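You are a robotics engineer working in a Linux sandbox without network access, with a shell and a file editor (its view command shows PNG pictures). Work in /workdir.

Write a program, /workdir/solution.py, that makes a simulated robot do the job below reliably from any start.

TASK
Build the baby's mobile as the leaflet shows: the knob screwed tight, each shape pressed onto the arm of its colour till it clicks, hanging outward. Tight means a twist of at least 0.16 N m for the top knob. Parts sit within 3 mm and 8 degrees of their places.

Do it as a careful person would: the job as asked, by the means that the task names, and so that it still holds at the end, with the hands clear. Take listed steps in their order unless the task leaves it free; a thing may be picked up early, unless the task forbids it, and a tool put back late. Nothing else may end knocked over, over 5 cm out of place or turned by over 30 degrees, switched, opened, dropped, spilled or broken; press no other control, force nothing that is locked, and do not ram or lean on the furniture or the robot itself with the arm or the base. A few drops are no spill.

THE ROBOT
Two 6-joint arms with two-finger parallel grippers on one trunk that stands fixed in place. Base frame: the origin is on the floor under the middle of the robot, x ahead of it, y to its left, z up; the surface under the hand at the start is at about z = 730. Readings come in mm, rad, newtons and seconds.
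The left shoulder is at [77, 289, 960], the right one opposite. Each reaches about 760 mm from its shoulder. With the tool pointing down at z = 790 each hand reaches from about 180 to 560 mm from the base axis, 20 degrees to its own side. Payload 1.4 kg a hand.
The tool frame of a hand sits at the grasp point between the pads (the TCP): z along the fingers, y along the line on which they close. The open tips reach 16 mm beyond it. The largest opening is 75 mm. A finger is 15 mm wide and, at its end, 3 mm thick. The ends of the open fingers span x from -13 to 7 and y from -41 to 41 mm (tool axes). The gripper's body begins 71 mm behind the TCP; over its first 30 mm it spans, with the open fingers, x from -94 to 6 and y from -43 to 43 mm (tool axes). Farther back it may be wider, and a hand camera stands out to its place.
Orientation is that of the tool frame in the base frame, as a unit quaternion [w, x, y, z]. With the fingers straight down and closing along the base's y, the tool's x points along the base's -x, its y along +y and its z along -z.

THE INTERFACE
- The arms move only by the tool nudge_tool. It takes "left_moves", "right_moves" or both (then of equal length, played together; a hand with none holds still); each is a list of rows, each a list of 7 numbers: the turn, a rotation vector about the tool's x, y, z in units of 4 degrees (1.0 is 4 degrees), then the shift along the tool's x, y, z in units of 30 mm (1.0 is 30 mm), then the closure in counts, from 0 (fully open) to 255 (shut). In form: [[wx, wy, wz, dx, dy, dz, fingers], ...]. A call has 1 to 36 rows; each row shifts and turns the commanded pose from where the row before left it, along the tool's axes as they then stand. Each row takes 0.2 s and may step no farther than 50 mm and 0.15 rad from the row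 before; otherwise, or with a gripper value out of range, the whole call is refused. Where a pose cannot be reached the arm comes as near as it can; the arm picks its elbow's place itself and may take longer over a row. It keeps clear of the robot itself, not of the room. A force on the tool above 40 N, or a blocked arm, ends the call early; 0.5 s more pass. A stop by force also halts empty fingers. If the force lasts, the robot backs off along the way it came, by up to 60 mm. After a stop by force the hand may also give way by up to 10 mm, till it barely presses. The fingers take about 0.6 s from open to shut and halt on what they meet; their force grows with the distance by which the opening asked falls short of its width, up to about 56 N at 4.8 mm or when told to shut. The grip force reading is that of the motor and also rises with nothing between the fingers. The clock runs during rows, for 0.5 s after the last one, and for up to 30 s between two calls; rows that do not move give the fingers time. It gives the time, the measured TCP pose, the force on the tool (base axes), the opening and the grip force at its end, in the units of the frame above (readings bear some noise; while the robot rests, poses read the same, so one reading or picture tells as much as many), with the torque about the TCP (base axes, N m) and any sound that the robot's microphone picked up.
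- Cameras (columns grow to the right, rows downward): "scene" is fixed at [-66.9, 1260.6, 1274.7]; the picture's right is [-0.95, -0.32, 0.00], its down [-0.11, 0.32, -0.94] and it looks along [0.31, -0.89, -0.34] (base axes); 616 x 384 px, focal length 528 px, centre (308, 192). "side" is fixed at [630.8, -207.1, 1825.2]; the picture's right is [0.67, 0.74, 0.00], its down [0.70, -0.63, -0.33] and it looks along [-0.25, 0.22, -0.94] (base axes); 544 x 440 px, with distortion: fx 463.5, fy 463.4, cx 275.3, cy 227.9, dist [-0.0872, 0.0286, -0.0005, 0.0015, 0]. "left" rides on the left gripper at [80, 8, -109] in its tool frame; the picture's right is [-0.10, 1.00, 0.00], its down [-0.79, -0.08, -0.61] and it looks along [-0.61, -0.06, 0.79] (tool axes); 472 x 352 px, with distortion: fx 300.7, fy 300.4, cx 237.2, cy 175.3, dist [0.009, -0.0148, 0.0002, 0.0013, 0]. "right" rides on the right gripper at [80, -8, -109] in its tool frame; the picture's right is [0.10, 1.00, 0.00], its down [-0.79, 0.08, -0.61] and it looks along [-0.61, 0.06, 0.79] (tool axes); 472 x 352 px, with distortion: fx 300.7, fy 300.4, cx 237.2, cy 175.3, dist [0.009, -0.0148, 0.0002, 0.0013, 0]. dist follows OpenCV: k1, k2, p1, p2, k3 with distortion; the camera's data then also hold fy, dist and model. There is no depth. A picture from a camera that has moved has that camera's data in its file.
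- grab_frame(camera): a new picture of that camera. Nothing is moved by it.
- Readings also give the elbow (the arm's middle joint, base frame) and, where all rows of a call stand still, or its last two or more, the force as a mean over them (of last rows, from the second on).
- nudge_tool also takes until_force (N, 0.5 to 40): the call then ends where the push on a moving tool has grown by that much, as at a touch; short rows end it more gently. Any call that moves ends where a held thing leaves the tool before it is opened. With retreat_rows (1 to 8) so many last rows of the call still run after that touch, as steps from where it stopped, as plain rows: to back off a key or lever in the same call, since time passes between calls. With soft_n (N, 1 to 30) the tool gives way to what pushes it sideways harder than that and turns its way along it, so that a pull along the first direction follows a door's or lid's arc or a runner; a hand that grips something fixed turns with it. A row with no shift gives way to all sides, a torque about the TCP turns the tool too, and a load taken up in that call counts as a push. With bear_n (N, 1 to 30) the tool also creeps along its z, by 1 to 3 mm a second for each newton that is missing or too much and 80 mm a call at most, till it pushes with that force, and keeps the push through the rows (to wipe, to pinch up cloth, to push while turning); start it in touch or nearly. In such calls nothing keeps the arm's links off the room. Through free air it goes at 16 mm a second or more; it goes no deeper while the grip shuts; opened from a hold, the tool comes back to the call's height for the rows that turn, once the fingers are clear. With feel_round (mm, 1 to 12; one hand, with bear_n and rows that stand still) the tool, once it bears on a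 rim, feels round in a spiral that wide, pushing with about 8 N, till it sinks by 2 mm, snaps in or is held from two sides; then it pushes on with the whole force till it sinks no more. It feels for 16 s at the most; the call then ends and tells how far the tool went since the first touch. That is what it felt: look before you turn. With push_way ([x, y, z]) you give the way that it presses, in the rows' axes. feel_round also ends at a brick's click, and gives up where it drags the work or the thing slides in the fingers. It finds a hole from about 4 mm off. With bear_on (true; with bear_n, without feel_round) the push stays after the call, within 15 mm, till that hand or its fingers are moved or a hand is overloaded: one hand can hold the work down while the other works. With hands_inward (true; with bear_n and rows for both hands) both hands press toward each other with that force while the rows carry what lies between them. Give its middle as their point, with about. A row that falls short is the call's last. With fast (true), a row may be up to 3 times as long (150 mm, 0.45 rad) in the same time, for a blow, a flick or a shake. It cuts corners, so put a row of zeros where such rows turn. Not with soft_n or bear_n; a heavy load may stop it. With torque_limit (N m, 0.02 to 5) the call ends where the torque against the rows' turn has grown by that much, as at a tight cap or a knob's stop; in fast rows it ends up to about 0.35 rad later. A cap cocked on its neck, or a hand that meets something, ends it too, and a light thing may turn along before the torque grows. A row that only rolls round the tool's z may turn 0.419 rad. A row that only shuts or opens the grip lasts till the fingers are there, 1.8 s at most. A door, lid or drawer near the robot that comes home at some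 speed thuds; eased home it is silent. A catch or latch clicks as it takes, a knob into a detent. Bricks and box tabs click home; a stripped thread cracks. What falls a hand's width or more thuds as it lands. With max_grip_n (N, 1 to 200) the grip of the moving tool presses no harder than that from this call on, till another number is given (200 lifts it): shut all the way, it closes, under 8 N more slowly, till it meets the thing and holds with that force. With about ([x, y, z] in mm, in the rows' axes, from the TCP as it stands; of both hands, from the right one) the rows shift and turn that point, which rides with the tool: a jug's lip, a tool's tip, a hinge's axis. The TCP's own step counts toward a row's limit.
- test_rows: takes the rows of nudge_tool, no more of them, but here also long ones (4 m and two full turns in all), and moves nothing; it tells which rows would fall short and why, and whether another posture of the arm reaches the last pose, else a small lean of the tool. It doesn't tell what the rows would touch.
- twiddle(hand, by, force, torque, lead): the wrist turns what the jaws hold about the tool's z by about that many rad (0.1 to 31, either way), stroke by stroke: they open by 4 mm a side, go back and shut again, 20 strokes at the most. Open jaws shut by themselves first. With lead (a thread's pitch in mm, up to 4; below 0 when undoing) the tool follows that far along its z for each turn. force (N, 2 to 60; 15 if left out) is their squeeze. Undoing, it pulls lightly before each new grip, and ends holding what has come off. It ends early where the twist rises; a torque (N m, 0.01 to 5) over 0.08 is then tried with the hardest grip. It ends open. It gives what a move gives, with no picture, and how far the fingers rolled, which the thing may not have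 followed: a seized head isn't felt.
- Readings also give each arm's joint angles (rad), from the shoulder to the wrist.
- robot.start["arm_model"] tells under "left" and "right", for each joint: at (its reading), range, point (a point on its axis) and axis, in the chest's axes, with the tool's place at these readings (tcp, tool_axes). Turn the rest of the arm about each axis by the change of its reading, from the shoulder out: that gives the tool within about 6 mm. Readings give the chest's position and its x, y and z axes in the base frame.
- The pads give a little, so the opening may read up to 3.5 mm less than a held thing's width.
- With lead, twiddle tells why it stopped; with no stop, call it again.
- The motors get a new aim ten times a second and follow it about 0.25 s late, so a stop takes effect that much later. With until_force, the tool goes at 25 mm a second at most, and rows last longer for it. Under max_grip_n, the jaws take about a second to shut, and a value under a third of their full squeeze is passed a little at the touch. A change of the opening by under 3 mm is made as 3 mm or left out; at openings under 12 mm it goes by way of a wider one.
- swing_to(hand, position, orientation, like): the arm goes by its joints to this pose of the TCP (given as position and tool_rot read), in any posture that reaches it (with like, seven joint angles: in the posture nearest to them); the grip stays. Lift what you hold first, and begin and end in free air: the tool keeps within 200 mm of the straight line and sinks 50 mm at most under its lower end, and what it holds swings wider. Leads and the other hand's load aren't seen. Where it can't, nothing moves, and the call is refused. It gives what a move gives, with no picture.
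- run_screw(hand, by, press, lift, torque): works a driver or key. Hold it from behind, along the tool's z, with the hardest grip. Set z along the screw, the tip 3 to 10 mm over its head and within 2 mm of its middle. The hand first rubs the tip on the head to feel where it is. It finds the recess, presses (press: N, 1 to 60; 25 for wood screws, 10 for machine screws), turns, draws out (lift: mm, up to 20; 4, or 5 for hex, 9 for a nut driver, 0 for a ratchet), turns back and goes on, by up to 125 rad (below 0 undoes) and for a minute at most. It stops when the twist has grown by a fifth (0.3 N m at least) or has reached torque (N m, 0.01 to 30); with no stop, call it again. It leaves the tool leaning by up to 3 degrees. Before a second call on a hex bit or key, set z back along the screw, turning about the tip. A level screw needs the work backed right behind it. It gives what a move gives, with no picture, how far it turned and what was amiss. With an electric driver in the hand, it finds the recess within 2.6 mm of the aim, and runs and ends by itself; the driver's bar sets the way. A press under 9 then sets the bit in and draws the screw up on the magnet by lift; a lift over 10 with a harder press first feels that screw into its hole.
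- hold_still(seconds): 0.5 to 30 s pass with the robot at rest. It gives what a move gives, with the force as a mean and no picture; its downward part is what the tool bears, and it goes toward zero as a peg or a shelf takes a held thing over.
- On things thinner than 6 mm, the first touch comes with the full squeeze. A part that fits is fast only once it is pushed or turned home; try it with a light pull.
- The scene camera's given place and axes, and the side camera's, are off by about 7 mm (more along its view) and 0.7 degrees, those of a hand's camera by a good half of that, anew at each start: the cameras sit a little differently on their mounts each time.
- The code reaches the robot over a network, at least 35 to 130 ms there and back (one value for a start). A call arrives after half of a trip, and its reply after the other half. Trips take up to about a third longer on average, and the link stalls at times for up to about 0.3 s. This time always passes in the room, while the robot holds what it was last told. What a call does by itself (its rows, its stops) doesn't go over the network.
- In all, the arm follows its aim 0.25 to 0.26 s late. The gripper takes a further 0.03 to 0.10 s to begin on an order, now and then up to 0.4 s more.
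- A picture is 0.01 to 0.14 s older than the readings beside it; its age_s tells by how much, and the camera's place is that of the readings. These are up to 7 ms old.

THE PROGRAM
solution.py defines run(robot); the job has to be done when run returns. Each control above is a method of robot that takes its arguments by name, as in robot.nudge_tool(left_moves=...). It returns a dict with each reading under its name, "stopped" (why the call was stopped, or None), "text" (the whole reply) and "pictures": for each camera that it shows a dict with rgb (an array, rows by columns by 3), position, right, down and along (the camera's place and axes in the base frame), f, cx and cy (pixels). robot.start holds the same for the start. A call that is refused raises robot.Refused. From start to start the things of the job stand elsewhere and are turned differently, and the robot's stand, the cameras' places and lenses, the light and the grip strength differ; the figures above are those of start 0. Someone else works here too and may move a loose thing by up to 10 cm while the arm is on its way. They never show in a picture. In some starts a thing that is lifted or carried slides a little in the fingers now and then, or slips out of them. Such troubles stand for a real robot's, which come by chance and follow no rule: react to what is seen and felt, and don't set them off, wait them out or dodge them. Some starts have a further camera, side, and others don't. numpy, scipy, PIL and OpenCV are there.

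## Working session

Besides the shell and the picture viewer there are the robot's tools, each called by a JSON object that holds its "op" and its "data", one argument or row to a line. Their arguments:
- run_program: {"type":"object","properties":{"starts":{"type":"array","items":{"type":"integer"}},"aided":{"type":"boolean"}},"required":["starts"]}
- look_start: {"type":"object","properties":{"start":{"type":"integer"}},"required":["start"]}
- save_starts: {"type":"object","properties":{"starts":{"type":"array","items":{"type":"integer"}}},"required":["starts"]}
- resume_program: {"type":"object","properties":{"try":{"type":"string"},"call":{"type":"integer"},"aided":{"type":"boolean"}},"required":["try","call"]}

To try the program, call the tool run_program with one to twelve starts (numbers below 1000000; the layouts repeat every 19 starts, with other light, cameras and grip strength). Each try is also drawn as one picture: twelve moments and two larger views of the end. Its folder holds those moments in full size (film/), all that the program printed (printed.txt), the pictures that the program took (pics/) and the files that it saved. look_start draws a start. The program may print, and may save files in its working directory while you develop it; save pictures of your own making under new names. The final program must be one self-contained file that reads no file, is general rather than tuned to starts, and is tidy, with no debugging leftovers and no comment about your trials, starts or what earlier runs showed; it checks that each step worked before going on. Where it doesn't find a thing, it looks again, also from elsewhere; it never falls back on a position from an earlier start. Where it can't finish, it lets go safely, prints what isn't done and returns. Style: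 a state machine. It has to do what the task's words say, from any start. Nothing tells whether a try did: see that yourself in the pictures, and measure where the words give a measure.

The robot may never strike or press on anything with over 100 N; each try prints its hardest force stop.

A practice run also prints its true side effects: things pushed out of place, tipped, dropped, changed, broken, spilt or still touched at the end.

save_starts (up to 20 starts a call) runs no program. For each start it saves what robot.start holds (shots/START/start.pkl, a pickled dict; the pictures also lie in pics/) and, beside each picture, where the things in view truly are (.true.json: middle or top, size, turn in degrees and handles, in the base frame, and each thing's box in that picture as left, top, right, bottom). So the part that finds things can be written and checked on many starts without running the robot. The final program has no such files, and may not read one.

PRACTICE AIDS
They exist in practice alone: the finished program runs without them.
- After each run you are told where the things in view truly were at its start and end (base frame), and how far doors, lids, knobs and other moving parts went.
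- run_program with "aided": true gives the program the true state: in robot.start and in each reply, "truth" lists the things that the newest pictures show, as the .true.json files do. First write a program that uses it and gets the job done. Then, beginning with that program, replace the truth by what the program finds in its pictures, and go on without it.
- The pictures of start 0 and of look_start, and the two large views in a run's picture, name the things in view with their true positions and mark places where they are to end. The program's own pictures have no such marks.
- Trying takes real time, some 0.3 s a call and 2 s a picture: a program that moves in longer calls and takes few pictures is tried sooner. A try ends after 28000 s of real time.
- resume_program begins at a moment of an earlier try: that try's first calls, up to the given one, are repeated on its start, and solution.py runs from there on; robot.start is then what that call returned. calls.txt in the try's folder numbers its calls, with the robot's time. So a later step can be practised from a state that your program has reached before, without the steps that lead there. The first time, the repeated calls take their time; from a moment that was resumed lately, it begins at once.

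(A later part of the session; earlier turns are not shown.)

{"op": "run_program", "data": {
  "starts": [56,68,58,66,59,60,61,62,65,70,71,57],
  "aided": true
}}

```text
start 56: the program ran to its end; ended at 1950 s after 1008 calls; force stops 0; side effects: none; picture: runs/046_start56/film.png
truly, at the start (base frame, mm): weighted foot middle [508.0, 52.0, 760.0], turned -90.0 degrees; mobile mast middle [368.0, 52.0, 749.0], turned 100.0 degrees; hub disc middle [693.0, 323.0, 734.0], turned -159.0 degrees; yellow and blue arm middle [519.0, 342.0, 748.0], turned -90.0 degrees; pink and teal arm middle [378.0, 330.0, 748.0], turned 87.0 degrees; orange and purple arm middle [458.0, 280.0, 748.0], turned -92.0 degrees; top knob middle [561.0, 156.0, 751.0], turned 144.0 degrees; yellow hanging star middle [628.0, -58.0, 740.0], turned 135.0 degrees; blue hanging cloud middle [427.0, -333.0, 799.0], turned 0.0 degrees; pink hanging heart middle [351.0, -121.0, 744.0], turned -156.0 degrees; teal hanging fish middle [557.0, -334.0, 800.0], turned 0.0 degrees; orange hanging sun middle [365.0, -224.0, 745.0], turned 42.0 degrees; purple hanging moon middle [653.0, -214.0, 750.0], turned 0.0 degrees; green project board middle [468.0, 52.0, 782.0], turned -90.0 degrees
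truly, at the end (base frame, mm): weighted foot middle [358.0, 101.0, 760.0], turned -168.0 degrees; mobile mast middle [358.0, 101.0, 856.0], turned -113.0 degrees; hub disc middle [358.0, 102.0, 915.0], turned 2.0 degrees; yellow and blue arm middle [358.0, 101.0, 928.0], turned 1.0 degrees; pink and teal arm middle [358.0, 101.0, 938.0], turned 61.0 degrees; orange and purple arm middle [358.0, 101.0, 948.0], turned 121.0 degrees; top knob middle [358.0, 101.0, 961.0], turned -53.0 degrees; yellow hanging star middle [470.0, 104.0, 897.0], turned 1.0 degrees; blue hanging cloud middle [246.0, 99.0, 903.0], turned 0.0 degrees; pink hanging heart middle [412.0, 199.0, 907.0], turned 58.0 degrees; teal hanging fish middle [304.0, 3.0, 913.0], turned 59.0 degrees; orange hanging sun middle [300.0, 197.0, 915.0], turned 122.0 degrees; purple hanging moon middle [411.0, 3.0, 915.0], turned 121.0 degrees
[965 1864s] tighten (knob): the mobile isn't where it was
[1008 1950s] The mobile is built.
calls 1008 clock 1950 real 3256 cpu 272

start 68: the program ran to its end; ended at 1547 s after 836 calls; force stops 0; side effects: none; picture: runs/046_start68/film.png
truly, at the start (base frame, mm): weighted foot middle [500.0, -75.0, 760.0], turned 154.0 degrees; mobile mast middle [316.0, 54.0, 749.0], turned 110.0 degrees; hub disc middle [624.0, 433.0, 734.0], turned 86.0 degrees; yellow and blue arm middle [465.0, 345.0, 748.0], turned -90.0 degrees; pink and teal arm middle [335.0, 345.0, 748.0], turned -90.0 degrees; orange and purple arm middle [400.0, 345.0, 748.0], turned 90.0 degrees; top knob middle [616.0, 316.0, 742.0], turned -164.0 degrees; yellow hanging star middle [616.0, -203.0, 740.0], turned -163.0 degrees; blue hanging cloud middle [378.0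, -330.0, 799.0], turned 0.0 degrees; pink hanging heart middle [304.0, -379.0, 745.0], turned 41.0 degrees; teal hanging fish middle [508.0, -330.0, 800.0], turned 0.0 degrees; orange hanging sun middle [280.0, -277.0, 745.0], turned -120.0 degrees; purple hanging moon middle [441.0, -398.0, 755.0], turned -119.0 degrees; green project board middle [416.0, 55.0, 782.0], turned -90.0 degrees
truly, at the end (base frame, mm): weighted foot middle [303.0, 43.0, 760.0], turned 41.0 degrees; mobile mast middle [303.0, 43.0, 856.0], turned -23.0 degrees; hub disc middle [303.0, 43.0, 915.0], turned -147.0 degrees; yellow and blue arm middle [303.0, 43.0, 928.0], turned -27.0 degrees; pink and teal arm middle [303.0, 43.0, 938.0], turned 33.0 degrees; orange and purple arm middle [303.0, 43.0, 948.0], turned 92.0 degrees; top knob middle [303.0, 43.0, 961.0], turned 13.0 degrees; yellow hanging star middle [403.0, -8.0, 897.0], turned -29.0 degrees; blue hanging cloud middle [204.0, 95.0, 903.0], turned -27.0 degrees; pink hanging heart middle [398.0, 104.0, 907.0], turned 31.0 degrees; teal hanging fish middle [209.0, -17.0, 913.0], turned 31.0 degrees; orange hanging sun middle [299.0, 155.0, 915.0], turned 92.0 degrees; purple hanging moon middle [302.0, -69.0, 916.0], turned 92.0 degrees
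[836 1547s] The mobile is built.
calls 836 clock 1547 real 2604 cpu 155

start 58: the program ran to its end; ended at 1905 s after 990 calls; force stops 0; side effects: none; picture: runs/046_start58/film.png
truly, at the start (base frame, mm): weighted foot middle [438.0, 8.0, 760.0], turned -85.0 degrees; mobile mast middle [317.0, 2.0, 749.0], turned 95.0 degrees; hub disc middle [568.0, 239.0, 743.0], turned -95.0 degrees; yellow and blue arm middle [470.0, 290.0, 748.0], turned -91.0 degrees; pink and teal arm middle [340.0, 292.0, 748.0], turned -91.0 degrees; orange and purple arm middle [405.0, 291.0, 748.0], turned 89.0 degrees; top knob middle [573.0, 16.0, 751.0], turned 159.0 degrees; yellow hanging star middle [577.0, -229.0, 741.0], turned -11.0 degrees; blue hanging cloud middle [373.0, -383.0, 799.0], turned -1.0 degrees; pink hanging heart middle [286.0, -241.0, 744.0], turned -174.0 degrees; teal hanging fish middle [503.0, -385.0, 800.0], turned -1.0 degrees; orange hanging sun middle [338.0, -460.0, 740.0], turned 141.0 degrees; purple hanging moon middle [445.0, -276.0, 755.0], turned -27.0 degrees; green project board middle [417.0, 1.0, 782.0], turned -91.0 degrees
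truly, at the end (base frame, mm): weighted foot middle [307.0, 46.0, 760.0], turned 125.0 degrees; mobile mast middle [307.0, 46.0, 856.0], turned 121.0 degrees; hub disc middle [308.0, 45.0, 915.0], turned 115.0 degrees; yellow and blue arm middle [307.0, 46.0, 928.0], turned -5.0 degrees; pink and teal arm middle [307.0, 46.0, 938.0], turned 55.0 degrees; orange and purple arm middle [307.0, 46.0, 948.0], turned 114.0 degrees; top knob middle [307.0, 46.0, 961.0], turned 10.0 degrees; yellow hanging star middle [419.0, 36.0, 897.0], turned -8.0 degrees; blue hanging cloud middle [196.0, 55.0, 903.0], turned -7.0 degrees; pink hanging heart middle [372.0, 137.0, 907.0], turned 53.0 degrees; teal hanging fish middle [243.0, -46.0, 913.0], turned 54.0 degrees; orange hanging sun middle [262.0, 148.0, 915.0], turned 110.0 degrees; purple hanging moon middle [349.0, -59.0, 915.0], turned 115.0 degrees
[82 147s] pick (foot): it has been moved
[713 1338s] lay (star): out of the right hand's reach
[990 1905s] The mobile is built.
calls 990 clock 1905 real 3490 cpu 226

start 66: the program ran to its end; ended at 2082 s after 1089 calls; force stops 0; side effects: none; picture: runs/046_start66/film.png
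truly, at the start (base frame, mm): weighted foot middle [385.0, -182.0, 760.0], turned 91.0 degrees; mobile mast middle [265.0, -69.0, 749.0], turned 95.0 degrees; hub disc middle [509.0, 248.0, 743.0], turned -53.0 degrees; yellow and blue arm middle [432.0, 264.0, 748.0], turned -96.0 degrees; pink and teal arm middle [290.0, 220.0, 748.0], turned -91.0 degrees; orange and purple arm middle [355.0, 219.0, 748.0], turned 89.0 degrees; top knob middle [447.0, 49.0, 751.0], turned 117.0 degrees; yellow hanging star middle [509.0, -141.0, 740.0], turned -172.0 degrees; blue hanging cloud middle [319.0, -455.0, 799.0], turned -1.0 degrees; pink hanging heart middle [264.0, -372.0, 744.0], turned 92.0 degrees; teal hanging fish middle [449.0, -458.0, 800.0], turned -1.0 degrees; orange hanging sun middle [217.0, -298.0, 742.0], turned 179.0 degrees; purple hanging moon middle [463.0, -7.0, 755.0], turned 6.0 degrees; green project board middle [365.0, -71.0, 782.0], turned -91.0 degrees; baby mobile leaflet middle [688.0, -132.0, 863.0], turned -92.0 degrees
truly, at the end (base frame, mm): weighted foot middle [283.0, 115.0, 760.0], turned 12.0 degrees; mobile mast middle [283.0, 115.0, 856.0], turned -53.0 degrees; hub disc middle [283.0, 116.0, 915.0], turned 128.0 degrees; yellow and blue arm middle [283.0, 116.0, 928.0], turned -52.0 degrees; pink and teal arm middle [283.0, 115.0, 938.0], turned 2.0 degrees; orange and purple arm middle [283.0, 115.0, 948.0], turned 61.0 degrees; top knob middle [283.0, 115.0, 961.0], turned -149.0 degrees; yellow hanging star middle [352.0, 27.0, 897.0], turned -56.0 degrees; blue hanging cloud middle [215.0, 204.0, 903.0], turned -55.0 degrees; pink hanging heart middle [395.0, 119.0, 907.0], turned -1.0 degrees; teal hanging fish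 middle [171.0, 111.0, 913.0], turned 0.0 degrees; orange hanging sun middle [337.0, 213.0, 915.0], turned 61.0 degrees; purple hanging moon middle [224.0, 20.0, 915.0], turned 60.0 degrees; toddler t-shirt middle [508.0, 538.0, 765.0], its own corners (two of the hem, then the upper outer ends) [[415.0, 514.0, 734.0], [508.0, 508.0, 731.0], [584.0, 473.0, 733.0], [476.0, 633.0, 731.0]], the middle of its top edge [599.0, 579.0, 739.0], 22% lying open; green project board middle [365.0, -71.0, 782.0], turned -91.0 degrees
[844 1585s] pick (heart): the right hand was stopped: row 2 (row 2: the arm would meet the robot's body; short by 5.0 mm and 0.017 rad)
[985 1876s] carry (sun): its seat isn't where it was
[993 1901s] carry (sun): the right hand was stopped: stopped in row 23 (right hand): the held thing left the tool; the commanded pose is now the measured one
[1089 2082s] The mobile is built.
calls 1089 clock 2082 real 3608 cpu 249

start 59: the program ran to its end; ended at 1948 s after 987 calls; force stops 0; side effects: none; picture: runs/046_start59/film.png
truly, at the start (base frame, mm): weighted foot middle [429.0, -216.0, 760.0], turned 179.0 degrees; mobile mast middle [325.0, -85.0, 749.0], turned 91.0 degrees; hub disc middle [550.0, 130.0, 743.0], turned -90.0 degrees; yellow and blue arm middle [475.0, 205.0, 748.0], turned -90.0 degrees; pink and teal arm middle [345.0, 205.0, 748.0], turned -90.0 degrees; orange and purple arm middle [410.0, 205.0, 748.0], turned 90.0 degrees; top knob middle [618.0, 170.0, 742.0], turned 69.0 degrees; yellow hanging star middle [601.0, -426.0, 741.0], turned -56.0 degrees; blue hanging cloud middle [385.0, -470.0, 799.0], turned 0.0 degrees; pink hanging heart middle [366.0, -535.0, 740.0], turned -108.0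 degrees; teal hanging fish middle [515.0, -471.0, 800.0], turned 0.0 degrees; orange hanging sun middle [292.0, -345.0, 745.0], turned -119.0 degrees; purple hanging moon middle [605.0, -299.0, 753.0], turned 0.0 degrees; green project board middle [425.0, -85.0, 782.0], turned -90.0 degrees
truly, at the end (base frame, mm): weighted foot middle [314.0, 17.0, 760.0], turned 122.0 degrees; mobile mast middle [314.0, 17.0, 856.0], turned 178.0 degrees; hub disc middle [314.0, 17.0, 915.0], turned 172.0 degrees; yellow and blue arm middle [314.0, 17.0, 928.0], turned -128.0 degrees; pink and teal arm middle [314.0, 17.0, 938.0], turned -69.0 degrees; orange and purple arm middle [314.0, 17.0, 948.0], turned -9.0 degrees; top knob middle [314.0, 17.0, 961.0], turned -66.0 degrees; yellow hanging star middle [245.0, -71.0, 897.0], turned -131.0 degrees; blue hanging cloud middle [383.0, 105.0, 903.0], turned -129.0 degrees; pink hanging heart middle [355.0, -88.0, 907.0], turned -69.0 degrees; teal hanging fish middle [274.0, 121.0, 913.0], turned -71.0 degrees; orange hanging sun middle [425.0, -1.0, 915.0], turned -11.0 degrees; purple hanging moon middle [205.0, 39.0, 915.0], turned -10.0 degrees; toddler t-shirt middle [558.0, 538.0, 765.0], its own corners (two of the hem, then the upper outer ends) [[465.0, 514.0, 734.0], [558.0, 508.0, 731.0], [634.0, 473.0, 733.0], [526.0, 633.0, 731.0]], the middle of its top edge [649.0, 579.0, 739.0], 22% lying open; green project board middle [425.0, -85.0, 782.0], turned -90.0 degrees
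[987 1948s] The mobile is built.
calls 987 clock 1948 real 3454 cpu 217

start 60: the program ran to its end; ended at 2163 s after 1053 calls; force stops 0; side effects: none; picture: runs/046_start60/film.png
truly, at the start (base frame, mm): weighted foot middle [527.0, 101.0, 760.0], turned -84.0 degrees; mobile mast middle [327.0, 118.0, 749.0], turned 117.0 degrees; hub disc middle [582.0, 327.0, 743.0], turned -23.0 degrees; yellow and blue arm middle [475.0, 409.0, 748.0], turned -90.0 degrees; pink and teal arm middle [305.0, 448.0, 748.0], turned -80.0 degrees; orange and purple arm middle [410.0, 409.0, 748.0], turned 90.0 degrees; top knob middle [461.0, 230.0, 751.0], turned 28.0 degrees; yellow hanging star middle [570.0, -85.0, 745.0], turned -121.0 degrees; blue hanging cloud middle [390.0, -267.0, 799.0], turned 0.0 degrees; pink hanging heart middle [303.0, -203.0, 745.0], turned -116.0 degrees; teal hanging fish middle [520.0, -266.0, 800.0], turned 0.0 degrees; orange hanging sun middle [357.0, -107.0, 745.0], turned 84.0 degrees; purple hanging moon middle [592.0, -168.0, 755.0], turned 3.0 degrees; green project board middle [427.0, 119.0, 782.0], turned -90.0 degrees; baby mobile leaflet middle [760.0, 84.0, 863.0], turned -89.0 degrees
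truly, at the end (base frame, mm): weighted foot middle [320.0, 81.0, 760.0], turned -136.0 degrees; mobile mast middle [320.0, 81.0, 856.0], turned 40.0 degrees; hub disc middle [320.0, 81.0, 915.0], turned 34.0 degrees; yellow and blue arm middle [320.0, 80.0, 928.0], turned -87.0 degrees; pink and teal arm middle [320.0, 81.0, 938.0], turned -27.0 degrees; orange and purple arm middle [320.0, 81.0, 948.0], turned 33.0 degrees; top knob middle [320.0, 81.0, 961.0], turned 66.0 degrees; yellow hanging star middle [326.0, -31.0, 897.0], turned -89.0 degrees; blue hanging cloud middle [314.0, 192.0, 903.0], turned -88.0 degrees; pink hanging heart middle [420.0, 30.0, 907.0], turned -30.0 degrees; teal hanging fish middle [220.0, 131.0, 913.0], turned -29.0 degrees; orange hanging sun middle [414.0, 142.0, 915.0], turned 32.0 degrees; purple hanging moon middle [224.0, 24.0, 915.0], turned 31.0 degrees; green project board middle [427.0, 119.0, 782.0], turned -90.0 degrees
[458 856s] stroke (knob): the left hand was stopped: row 1 (row 1: the arm can't take that pose from this posture; short by 0.0 mm and 0.052 rad)
[1053 2163s] The mobile is built.
calls 1053 clock 2163 real 3588 cpu 299

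start 61: the program ran to its end; ended at 1673 s after 879 calls; force stops 0; side effects: none; picture: runs/046_start61/film.png
truly, at the start (base frame, mm): weighted foot middle [457.0, -15.0, 760.0], turned -92.0 degrees; mobile mast middle [317.0, -11.0, 749.0], turned 100.0 degrees; hub disc middle [569.0, -17.0, 743.0], turned 174.0 degrees; yellow and blue arm middle [582.0, 394.0, 748.0], turned -60.0 degrees; pink and teal arm middle [347.0, 278.0, 748.0], turned -92.0 degrees; orange and purple arm middle [412.0, 276.0, 748.0], turned 88.0 degrees; top knob middle [576.0, 167.0, 751.0], turned 37.0 degrees; yellow hanging star middle [417.0, -333.0, 745.0], turned -167.0 degrees; blue hanging cloud middle [365.0, -398.0, 799.0], turned -2.0 degrees; pink hanging heart middle [343.0, -215.0, 744.0], turned 125.0 degrees; teal hanging fish middle [495.0, -402.0, 800.0], turned -2.0 degrees; orange hanging sun middle [317.0, -327.0, 745.0], turned -17.0 degrees; purple hanging moon middle [602.0, -318.0, 751.0], turned -48.0 degrees; green project board middle [417.0, -14.0, 782.0], turned -92.0 degrees
truly, at the end (base frame, mm): weighted foot middle [306.0, 57.0, 760.0], turned -65.0 degrees; mobile mast middle [306.0, 57.0, 856.0], turned -69.0 degrees; hub disc middle [306.0, 57.0, 915.0], turned -136.0 degrees; yellow and blue arm middle [306.0, 57.0, 928.0], turned -76.0 degrees; pink and teal arm middle [306.0, 57.0, 938.0], turned -16.0 degrees; orange and purple arm middle [306.0, 57.0, 948.0], turned 44.0 degrees; top knob middle [306.0, 57.0, 961.0], turned 30.0 degrees; yellow hanging star middle [333.0, -51.0, 897.0], turned -80.0 degrees; blue hanging cloud middle [278.0, 166.0, 903.0], turned -79.0 degrees; pink hanging heart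 middle [414.0, 27.0, 907.0], turned -19.0 degrees; teal hanging fish middle [198.0, 88.0, 913.0], turned -18.0 degrees; orange hanging sun middle [386.0, 135.0, 915.0], turned 43.0 degrees; purple hanging moon middle [222.0, -17.0, 915.0], turned 43.0 degrees
[879 1673s] The mobile is built.
calls 879 clock 1673 real 2960 cpu 229

start 62: the program ran to its end; ended at 1735 s after 904 calls; force stops 0; side effects: none; picture: runs/046_start62/film.png
truly, at the start (base frame, mm): weighted foot middle [386.0, -7.0, 760.0], turned -31.0 degrees; mobile mast middle [272.0, -1.0, 749.0], turned 95.0 degrees; hub disc middle [458.0, 168.0, 743.0], turned 107.0 degrees; yellow and blue arm middle [418.0, 392.0, 748.0], turned -88.0 degrees; pink and teal arm middle [283.0, 290.0, 748.0], turned -88.0 degrees; orange and purple arm middle [348.0, 291.0, 748.0], turned 92.0 degrees; top knob middle [614.0, 331.0, 742.0], turned -170.0 degrees; yellow hanging star middle [553.0, -326.0, 741.0], turned -45.0 degrees; blue hanging cloud middle [344.0, -384.0, 799.0], turned 2.0 degrees; pink hanging heart middle [335.0, -465.0, 741.0], turned -53.0 degrees; teal hanging fish middle [474.0, -380.0, 800.0], turned 2.0 degrees; orange hanging sun middle [274.0, -406.0, 745.0], turned -1.0 degrees; purple hanging moon middle [524.0, 19.0, 755.0], turned 9.0 degrees; green project board middle [372.0, 2.0, 782.0], turned -88.0 degrees; baby mobile leaflet middle [703.0, 71.0, 863.0], turned -84.0 degrees
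truly, at the end (base frame, mm): weighted foot middle [298.0, 39.0, 760.0], turned -148.0 degrees; mobile mast middle [298.0, 39.0, 856.0], turned -32.0 degrees; hub disc middle [298.0, 39.0, 915.0], turned -157.0 degrees; yellow and blue arm middle [298.0, 39.0, 928.0], turned -38.0 degrees; pink and teal arm middle [298.0, 39.0, 938.0], turned 21.0 degrees; orange and purple arm middle [298.0, 38.0, 948.0], turned 83.0 degrees; top knob middle [298.0, 39.0, 961.0], turned -100.0 degrees; yellow hanging star middle [386.0, -30.0, 897.0], turned -41.0 degrees; blue hanging cloud middle [209.0, 107.0, 903.0], turned -37.0 degrees; pink hanging heart middle [403.0, 79.0, 907.0], turned 17.0 degrees; teal hanging fish middle [194.0, -2.0, 913.0], turned 19.0 degrees; orange hanging sun middle [312.0, 150.0, 915.0], turned 82.0 degrees; purple hanging moon middle [279.0, -72.0, 915.0], turned 81.0 degrees
[904 1734s] The mobile is built.
calls 904 clock 1734 real 2885 cpu 220

start 65: the program ran to its end; ended at 1748 s after 957 calls; force stops 0; side effects: none; picture: runs/046_start65/film.png
truly, at the start (base frame, mm): weighted foot middle [527.0, -192.0, 760.0], turned -85.0 degrees; mobile mast middle [316.0, -145.0, 749.0], turned 117.0 degrees; hub disc middle [522.0, -20.0, 743.0], turned 139.0 degrees; yellow and blue arm middle [476.0, 212.0, 748.0], turned -98.0 degrees; pink and teal arm middle [344.0, 144.0, 748.0], turned -92.0 degrees; orange and purple arm middle [409.0, 142.0, 748.0], turned 88.0 degrees; top knob middle [452.0, -50.0, 751.0], turned -5.0 degrees; yellow hanging star middle [449.0, -411.0, 745.0], turned 89.0 degrees; blue hanging cloud middle [366.0, -532.0, 799.0], turned -2.0 degrees; pink hanging heart middle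 [276.0, -469.0, 744.0], turned 178.0 degrees; teal hanging fish middle [496.0, -535.0, 800.0], turned -2.0 degrees; orange hanging sun middle [265.0, -328.0, 741.0], turned 178.0 degrees; purple hanging moon middle [555.0, -371.0, 755.0], turned 5.0 degrees; green project board middle [416.0, -148.0, 782.0], turned -92.0 degrees
truly, at the end (base frame, mm): weighted foot middle [312.0, 52.0, 760.0], turned -30.0 degrees; mobile mast middle [312.0, 52.0, 856.0], turned 86.0 degrees; hub disc middle [311.0, 52.0, 915.0], turned -158.0 degrees; yellow and blue arm middle [311.0, 51.0, 928.0], turned -39.0 degrees; pink and teal arm middle [311.0, 51.0, 938.0], turned 21.0 degrees; orange and purple arm middle [311.0, 51.0, 948.0], turned 81.0 degrees; top knob middle [311.0, 52.0, 961.0], turned -102.0 degrees; yellow hanging star middle [399.0, -18.0, 897.0], turned -40.0 degrees; blue hanging cloud middle [224.0, 121.0, 903.0], turned -39.0 degrees; pink hanging heart middle [416.0, 92.0, 907.0], turned 24.0 degrees; teal hanging fish middle [207.0, 12.0, 913.0], turned 19.0 degrees; orange hanging sun middle [330.0, 162.0, 915.0], turned 78.0 degrees; purple hanging moon middle [288.0, -58.0, 915.0], turned 82.0 degrees; green project board middle [416.0, -148.0, 782.0], turned -92.0 degrees; toddler t-shirt middle [558.0, 488.0, 765.0], its own corners (two of the hem, then the upper outer ends) [[465.0, 464.0, 734.0], [558.0, 458.0, 731.0], [634.0, 423.0, 733.0], [526.0, 583.0, 731.0]], the middle of its top edge [649.0, 529.0, 739.0], 22% lying open
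[957 1748s] The mobile is built.
calls 957 clock 1748 real 2975 cpu 187

start 70: the program ran to its end; ended at 1722 s after 886 calls; force stops 0; side effects: none; picture: runs/046_start70/film.png
truly, at the start (base frame, mm): weighted foot middle [476.0, 2.0, 760.0], turned -75.0 degrees; mobile mast middle [275.0, 15.0, 749.0], turned 117.0 degrees; hub disc middle [514.0, 302.0, 743.0], turned -123.0 degrees; yellow and blue arm middle [425.0, 305.0, 748.0], turned -90.0 degrees; pink and teal arm middle [292.0, 289.0, 748.0], turned 92.0 degrees; orange and purple arm middle [360.0, 305.0, 748.0], turned 90.0 degrees; top knob middle [573.0, 376.0, 742.0], turned -78.0 degrees; yellow hanging star middle [531.0, -163.0, 743.0], turned -15.0 degrees; blue hanging cloud middle [335.0, -370.0, 799.0], turned 0.0 degrees; pink hanging heart middle [249.0, -204.0, 744.0], turned -118.0 degrees; teal hanging fish middle [465.0, -370.0, 800.0], turned 0.0 degrees; orange hanging sun middle [316.0, -292.0, 745.0], turned -112.0 degrees; purple hanging moon middle [557.0, -309.0, 753.0], turned 0.0 degrees; green project board middle [375.0, 15.0, 782.0], turned -90.0 degrees; baby mobile leaflet middle [716.0, 59.0, 863.0], turned -91.0 degrees
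truly, at the end (base frame, mm): weighted foot middle [299.0, 44.0, 760.0], turned -3.0 degrees; mobile mast middle [299.0, 45.0, 856.0], turned 117.0 degrees; hub disc middle [298.0, 46.0, 915.0], turned -128.0 degrees; yellow and blue arm middle [298.0, 46.0, 928.0], turned 170.0 degrees; pink and teal arm middle [298.0, 46.0, 938.0], turned -129.0 degrees; orange and purple arm middle [298.0, 46.0, 948.0], turned -69.0 degrees; top knob middle [298.0, 46.0, 961.0], turned -134.0 degrees; yellow hanging star middle [188.0, 64.0, 896.0], turned 169.0 degrees; blue hanging cloud middle [409.0, 27.0, 904.0], turned 171.0 degrees; pink hanging heart middle [228.0, -41.0, 907.0], turned -130.0 degrees; teal hanging fish middle [369.0, 133.0, 913.0], turned -131.0 degrees; orange hanging sun middle [316.0, -292.0, 745.0], turned -96.0 degrees; purple hanging moon middle [264.0, 152.0, 914.0], turned -69.0 degrees; green project board middle [375.0, 15.0, 782.0], turned -90.0 degrees
[605 1104s] pick (star): it has been moved
[873 1648s] choose (sun): no grasp in reach
[878 1676s] choose (sun): no grasp in reach
[882 1699s] choose (sun): no grasp in reach
[886 1722s] choose (sun): no grasp in reach
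calls 886 clock 1722 real 2809 cpu 277

start 71: the program ran to its end; ended at 1947 s after 1003 calls; force stops 0; side effects: none; picture: runs/046_start71/film.png
truly, at the start (base frame, mm): weighted foot middle [392.0, -76.0, 760.0], turned -33.0 degrees; mobile mast middle [275.0, 11.0, 749.0], turned 94.0 degrees; hub disc middle [636.0, 357.0, 734.0], turned -129.0 degrees; yellow and blue arm middle [425.0, 301.0, 748.0], turned -90.0 degrees; pink and teal arm middle [295.0, 301.0, 748.0], turned -90.0 degrees; orange and purple arm middle [360.0, 301.0, 748.0], turned 90.0 degrees; top knob middle [521.0, 79.0, 751.0], turned 29.0 degrees; yellow hanging star middle [524.0, -329.0, 740.0], turned -153.0 degrees; blue hanging cloud middle [335.0, -374.0, 799.0], turned 0.0 degrees; pink hanging heart middle [268.0, -320.0, 744.0], turned 128.0 degrees; teal hanging fish middle [465.0, -374.0, 800.0], turned 0.0 degrees; orange hanging sun middle [262.0, -413.0, 745.0], turned 11.0 degrees; purple hanging moon middle [513.0, -136.0, 755.0], turned 100.0 degrees; green project board middle [375.0, 11.0, 782.0], turned -90.0 degrees; baby mobile leaflet middle [709.0, 68.0, 863.0], turned -84.0 degrees
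truly, at the end (base frame, mm): weighted foot middle [290.0, 49.0, 760.0], turned 173.0 degrees; mobile mast middle [290.0, 49.0, 856.0], turned 48.0 degrees; hub disc middle [290.0, 49.0, 915.0], turned -17.0 degrees; yellow and blue arm middle [290.0, 49.0, 928.0], turned -79.0 degrees; pink and teal arm middle [290.0, 49.0, 938.0], turned -19.0 degrees; orange and purple arm middle [290.0, 49.0, 948.0], turned 40.0 degrees; top knob middle [290.0, 49.0, 961.0], turned 167.0 degrees; yellow hanging star middle [311.0, -61.0, 897.0], turned -80.0 degrees; blue hanging cloud middle [269.0, 159.0, 903.0], turned -81.0 degrees; pink hanging heart middle [396.0, 12.0, 907.0], turned -22.0 degrees; teal hanging fish middle [184.0, 86.0, 913.0], turned -21.0 degrees; orange hanging sun middle [376.0, 120.0, 915.0], turned 38.0 degrees; purple hanging moon middle [200.0, -18.0, 915.0], turned 38.0 degrees
[1003 1946s] The mobile is built.
calls 1003 clock 1946 real 3387 cpu 243

start 57: the program ran to its end; ended at 1769 s after 910 calls; force stops 0; side effects: none; picture: runs/046_start57/film.png
truly, at the start (base frame, mm): weighted foot middle [526.0, -32.0, 760.0], turned 119.0 degrees; mobile mast middle [321.0, 73.0, 749.0], turned 115.0 degrees; hub disc middle [568.0, 287.0, 743.0], turned 164.0 degrees; yellow and blue arm middle [479.0, 359.0, 748.0], turned -92.0 degrees; pink and teal arm middle [354.0, 442.0, 748.0], turned 92.0 degrees; orange and purple arm middle [414.0, 360.0, 748.0], turned 88.0 degrees; top knob middle [543.0, 172.0, 751.0], turned -19.0 degrees; yellow hanging star middle [555.0, -188.0, 745.0], turned -141.0 degrees; blue hanging cloud middle [370.0, -313.0, 799.0], turned -2.0 degrees; pink hanging heart middle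 [280.0, -216.0, 744.0], turned 178.0 degrees; teal hanging fish middle [500.0, -318.0, 800.0], turned -2.0 degrees; orange hanging sun middle [285.0, -321.0, 745.0], turned -6.0 degrees; purple hanging moon middle [419.0, -409.0, 752.0], turned -92.0 degrees; green project board middle [421.0, 70.0, 782.0], turned -92.0 degrees
truly, at the end (base frame, mm): weighted foot middle [310.0, 38.0, 760.0], turned -26.0 degrees; mobile mast middle [310.0, 38.0, 856.0], turned -90.0 degrees; hub disc middle [310.0, 37.0, 915.0], turned -94.0 degrees; yellow and blue arm middle [310.0, 38.0, 928.0], turned -95.0 degrees; pink and teal arm middle [310.0, 38.0, 938.0], turned -36.0 degrees; orange and purple arm middle [310.0, 38.0, 948.0], turned 24.0 degrees; top knob middle [310.0, 38.0, 961.0], turned 80.0 degrees; yellow hanging star middle [299.0, -74.0, 897.0], turned -97.0 degrees; blue hanging cloud middle [321.0, 149.0, 903.0], turned -97.0 degrees; pink hanging heart middle [401.0, -28.0, 907.0], turned -38.0 degrees; teal hanging fish middle [219.0, 103.0, 913.0], turned -39.0 degrees; orange hanging sun middle [413.0, 83.0, 915.0], turned 21.0 degrees; purple hanging moon middle [206.0, -3.0, 915.0], turned 23.0 degrees
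[218 385s] pick (pink/teal arm): it has been moved
[910 1768s] The mobile is built.
calls 910 clock 1768 real 3100 cpu 204
```

```bash
cd /workdir; ./lg 046_start70 '==|choose|pick' | tail -42 | cut -c1-170
```

```text
(no output)
```

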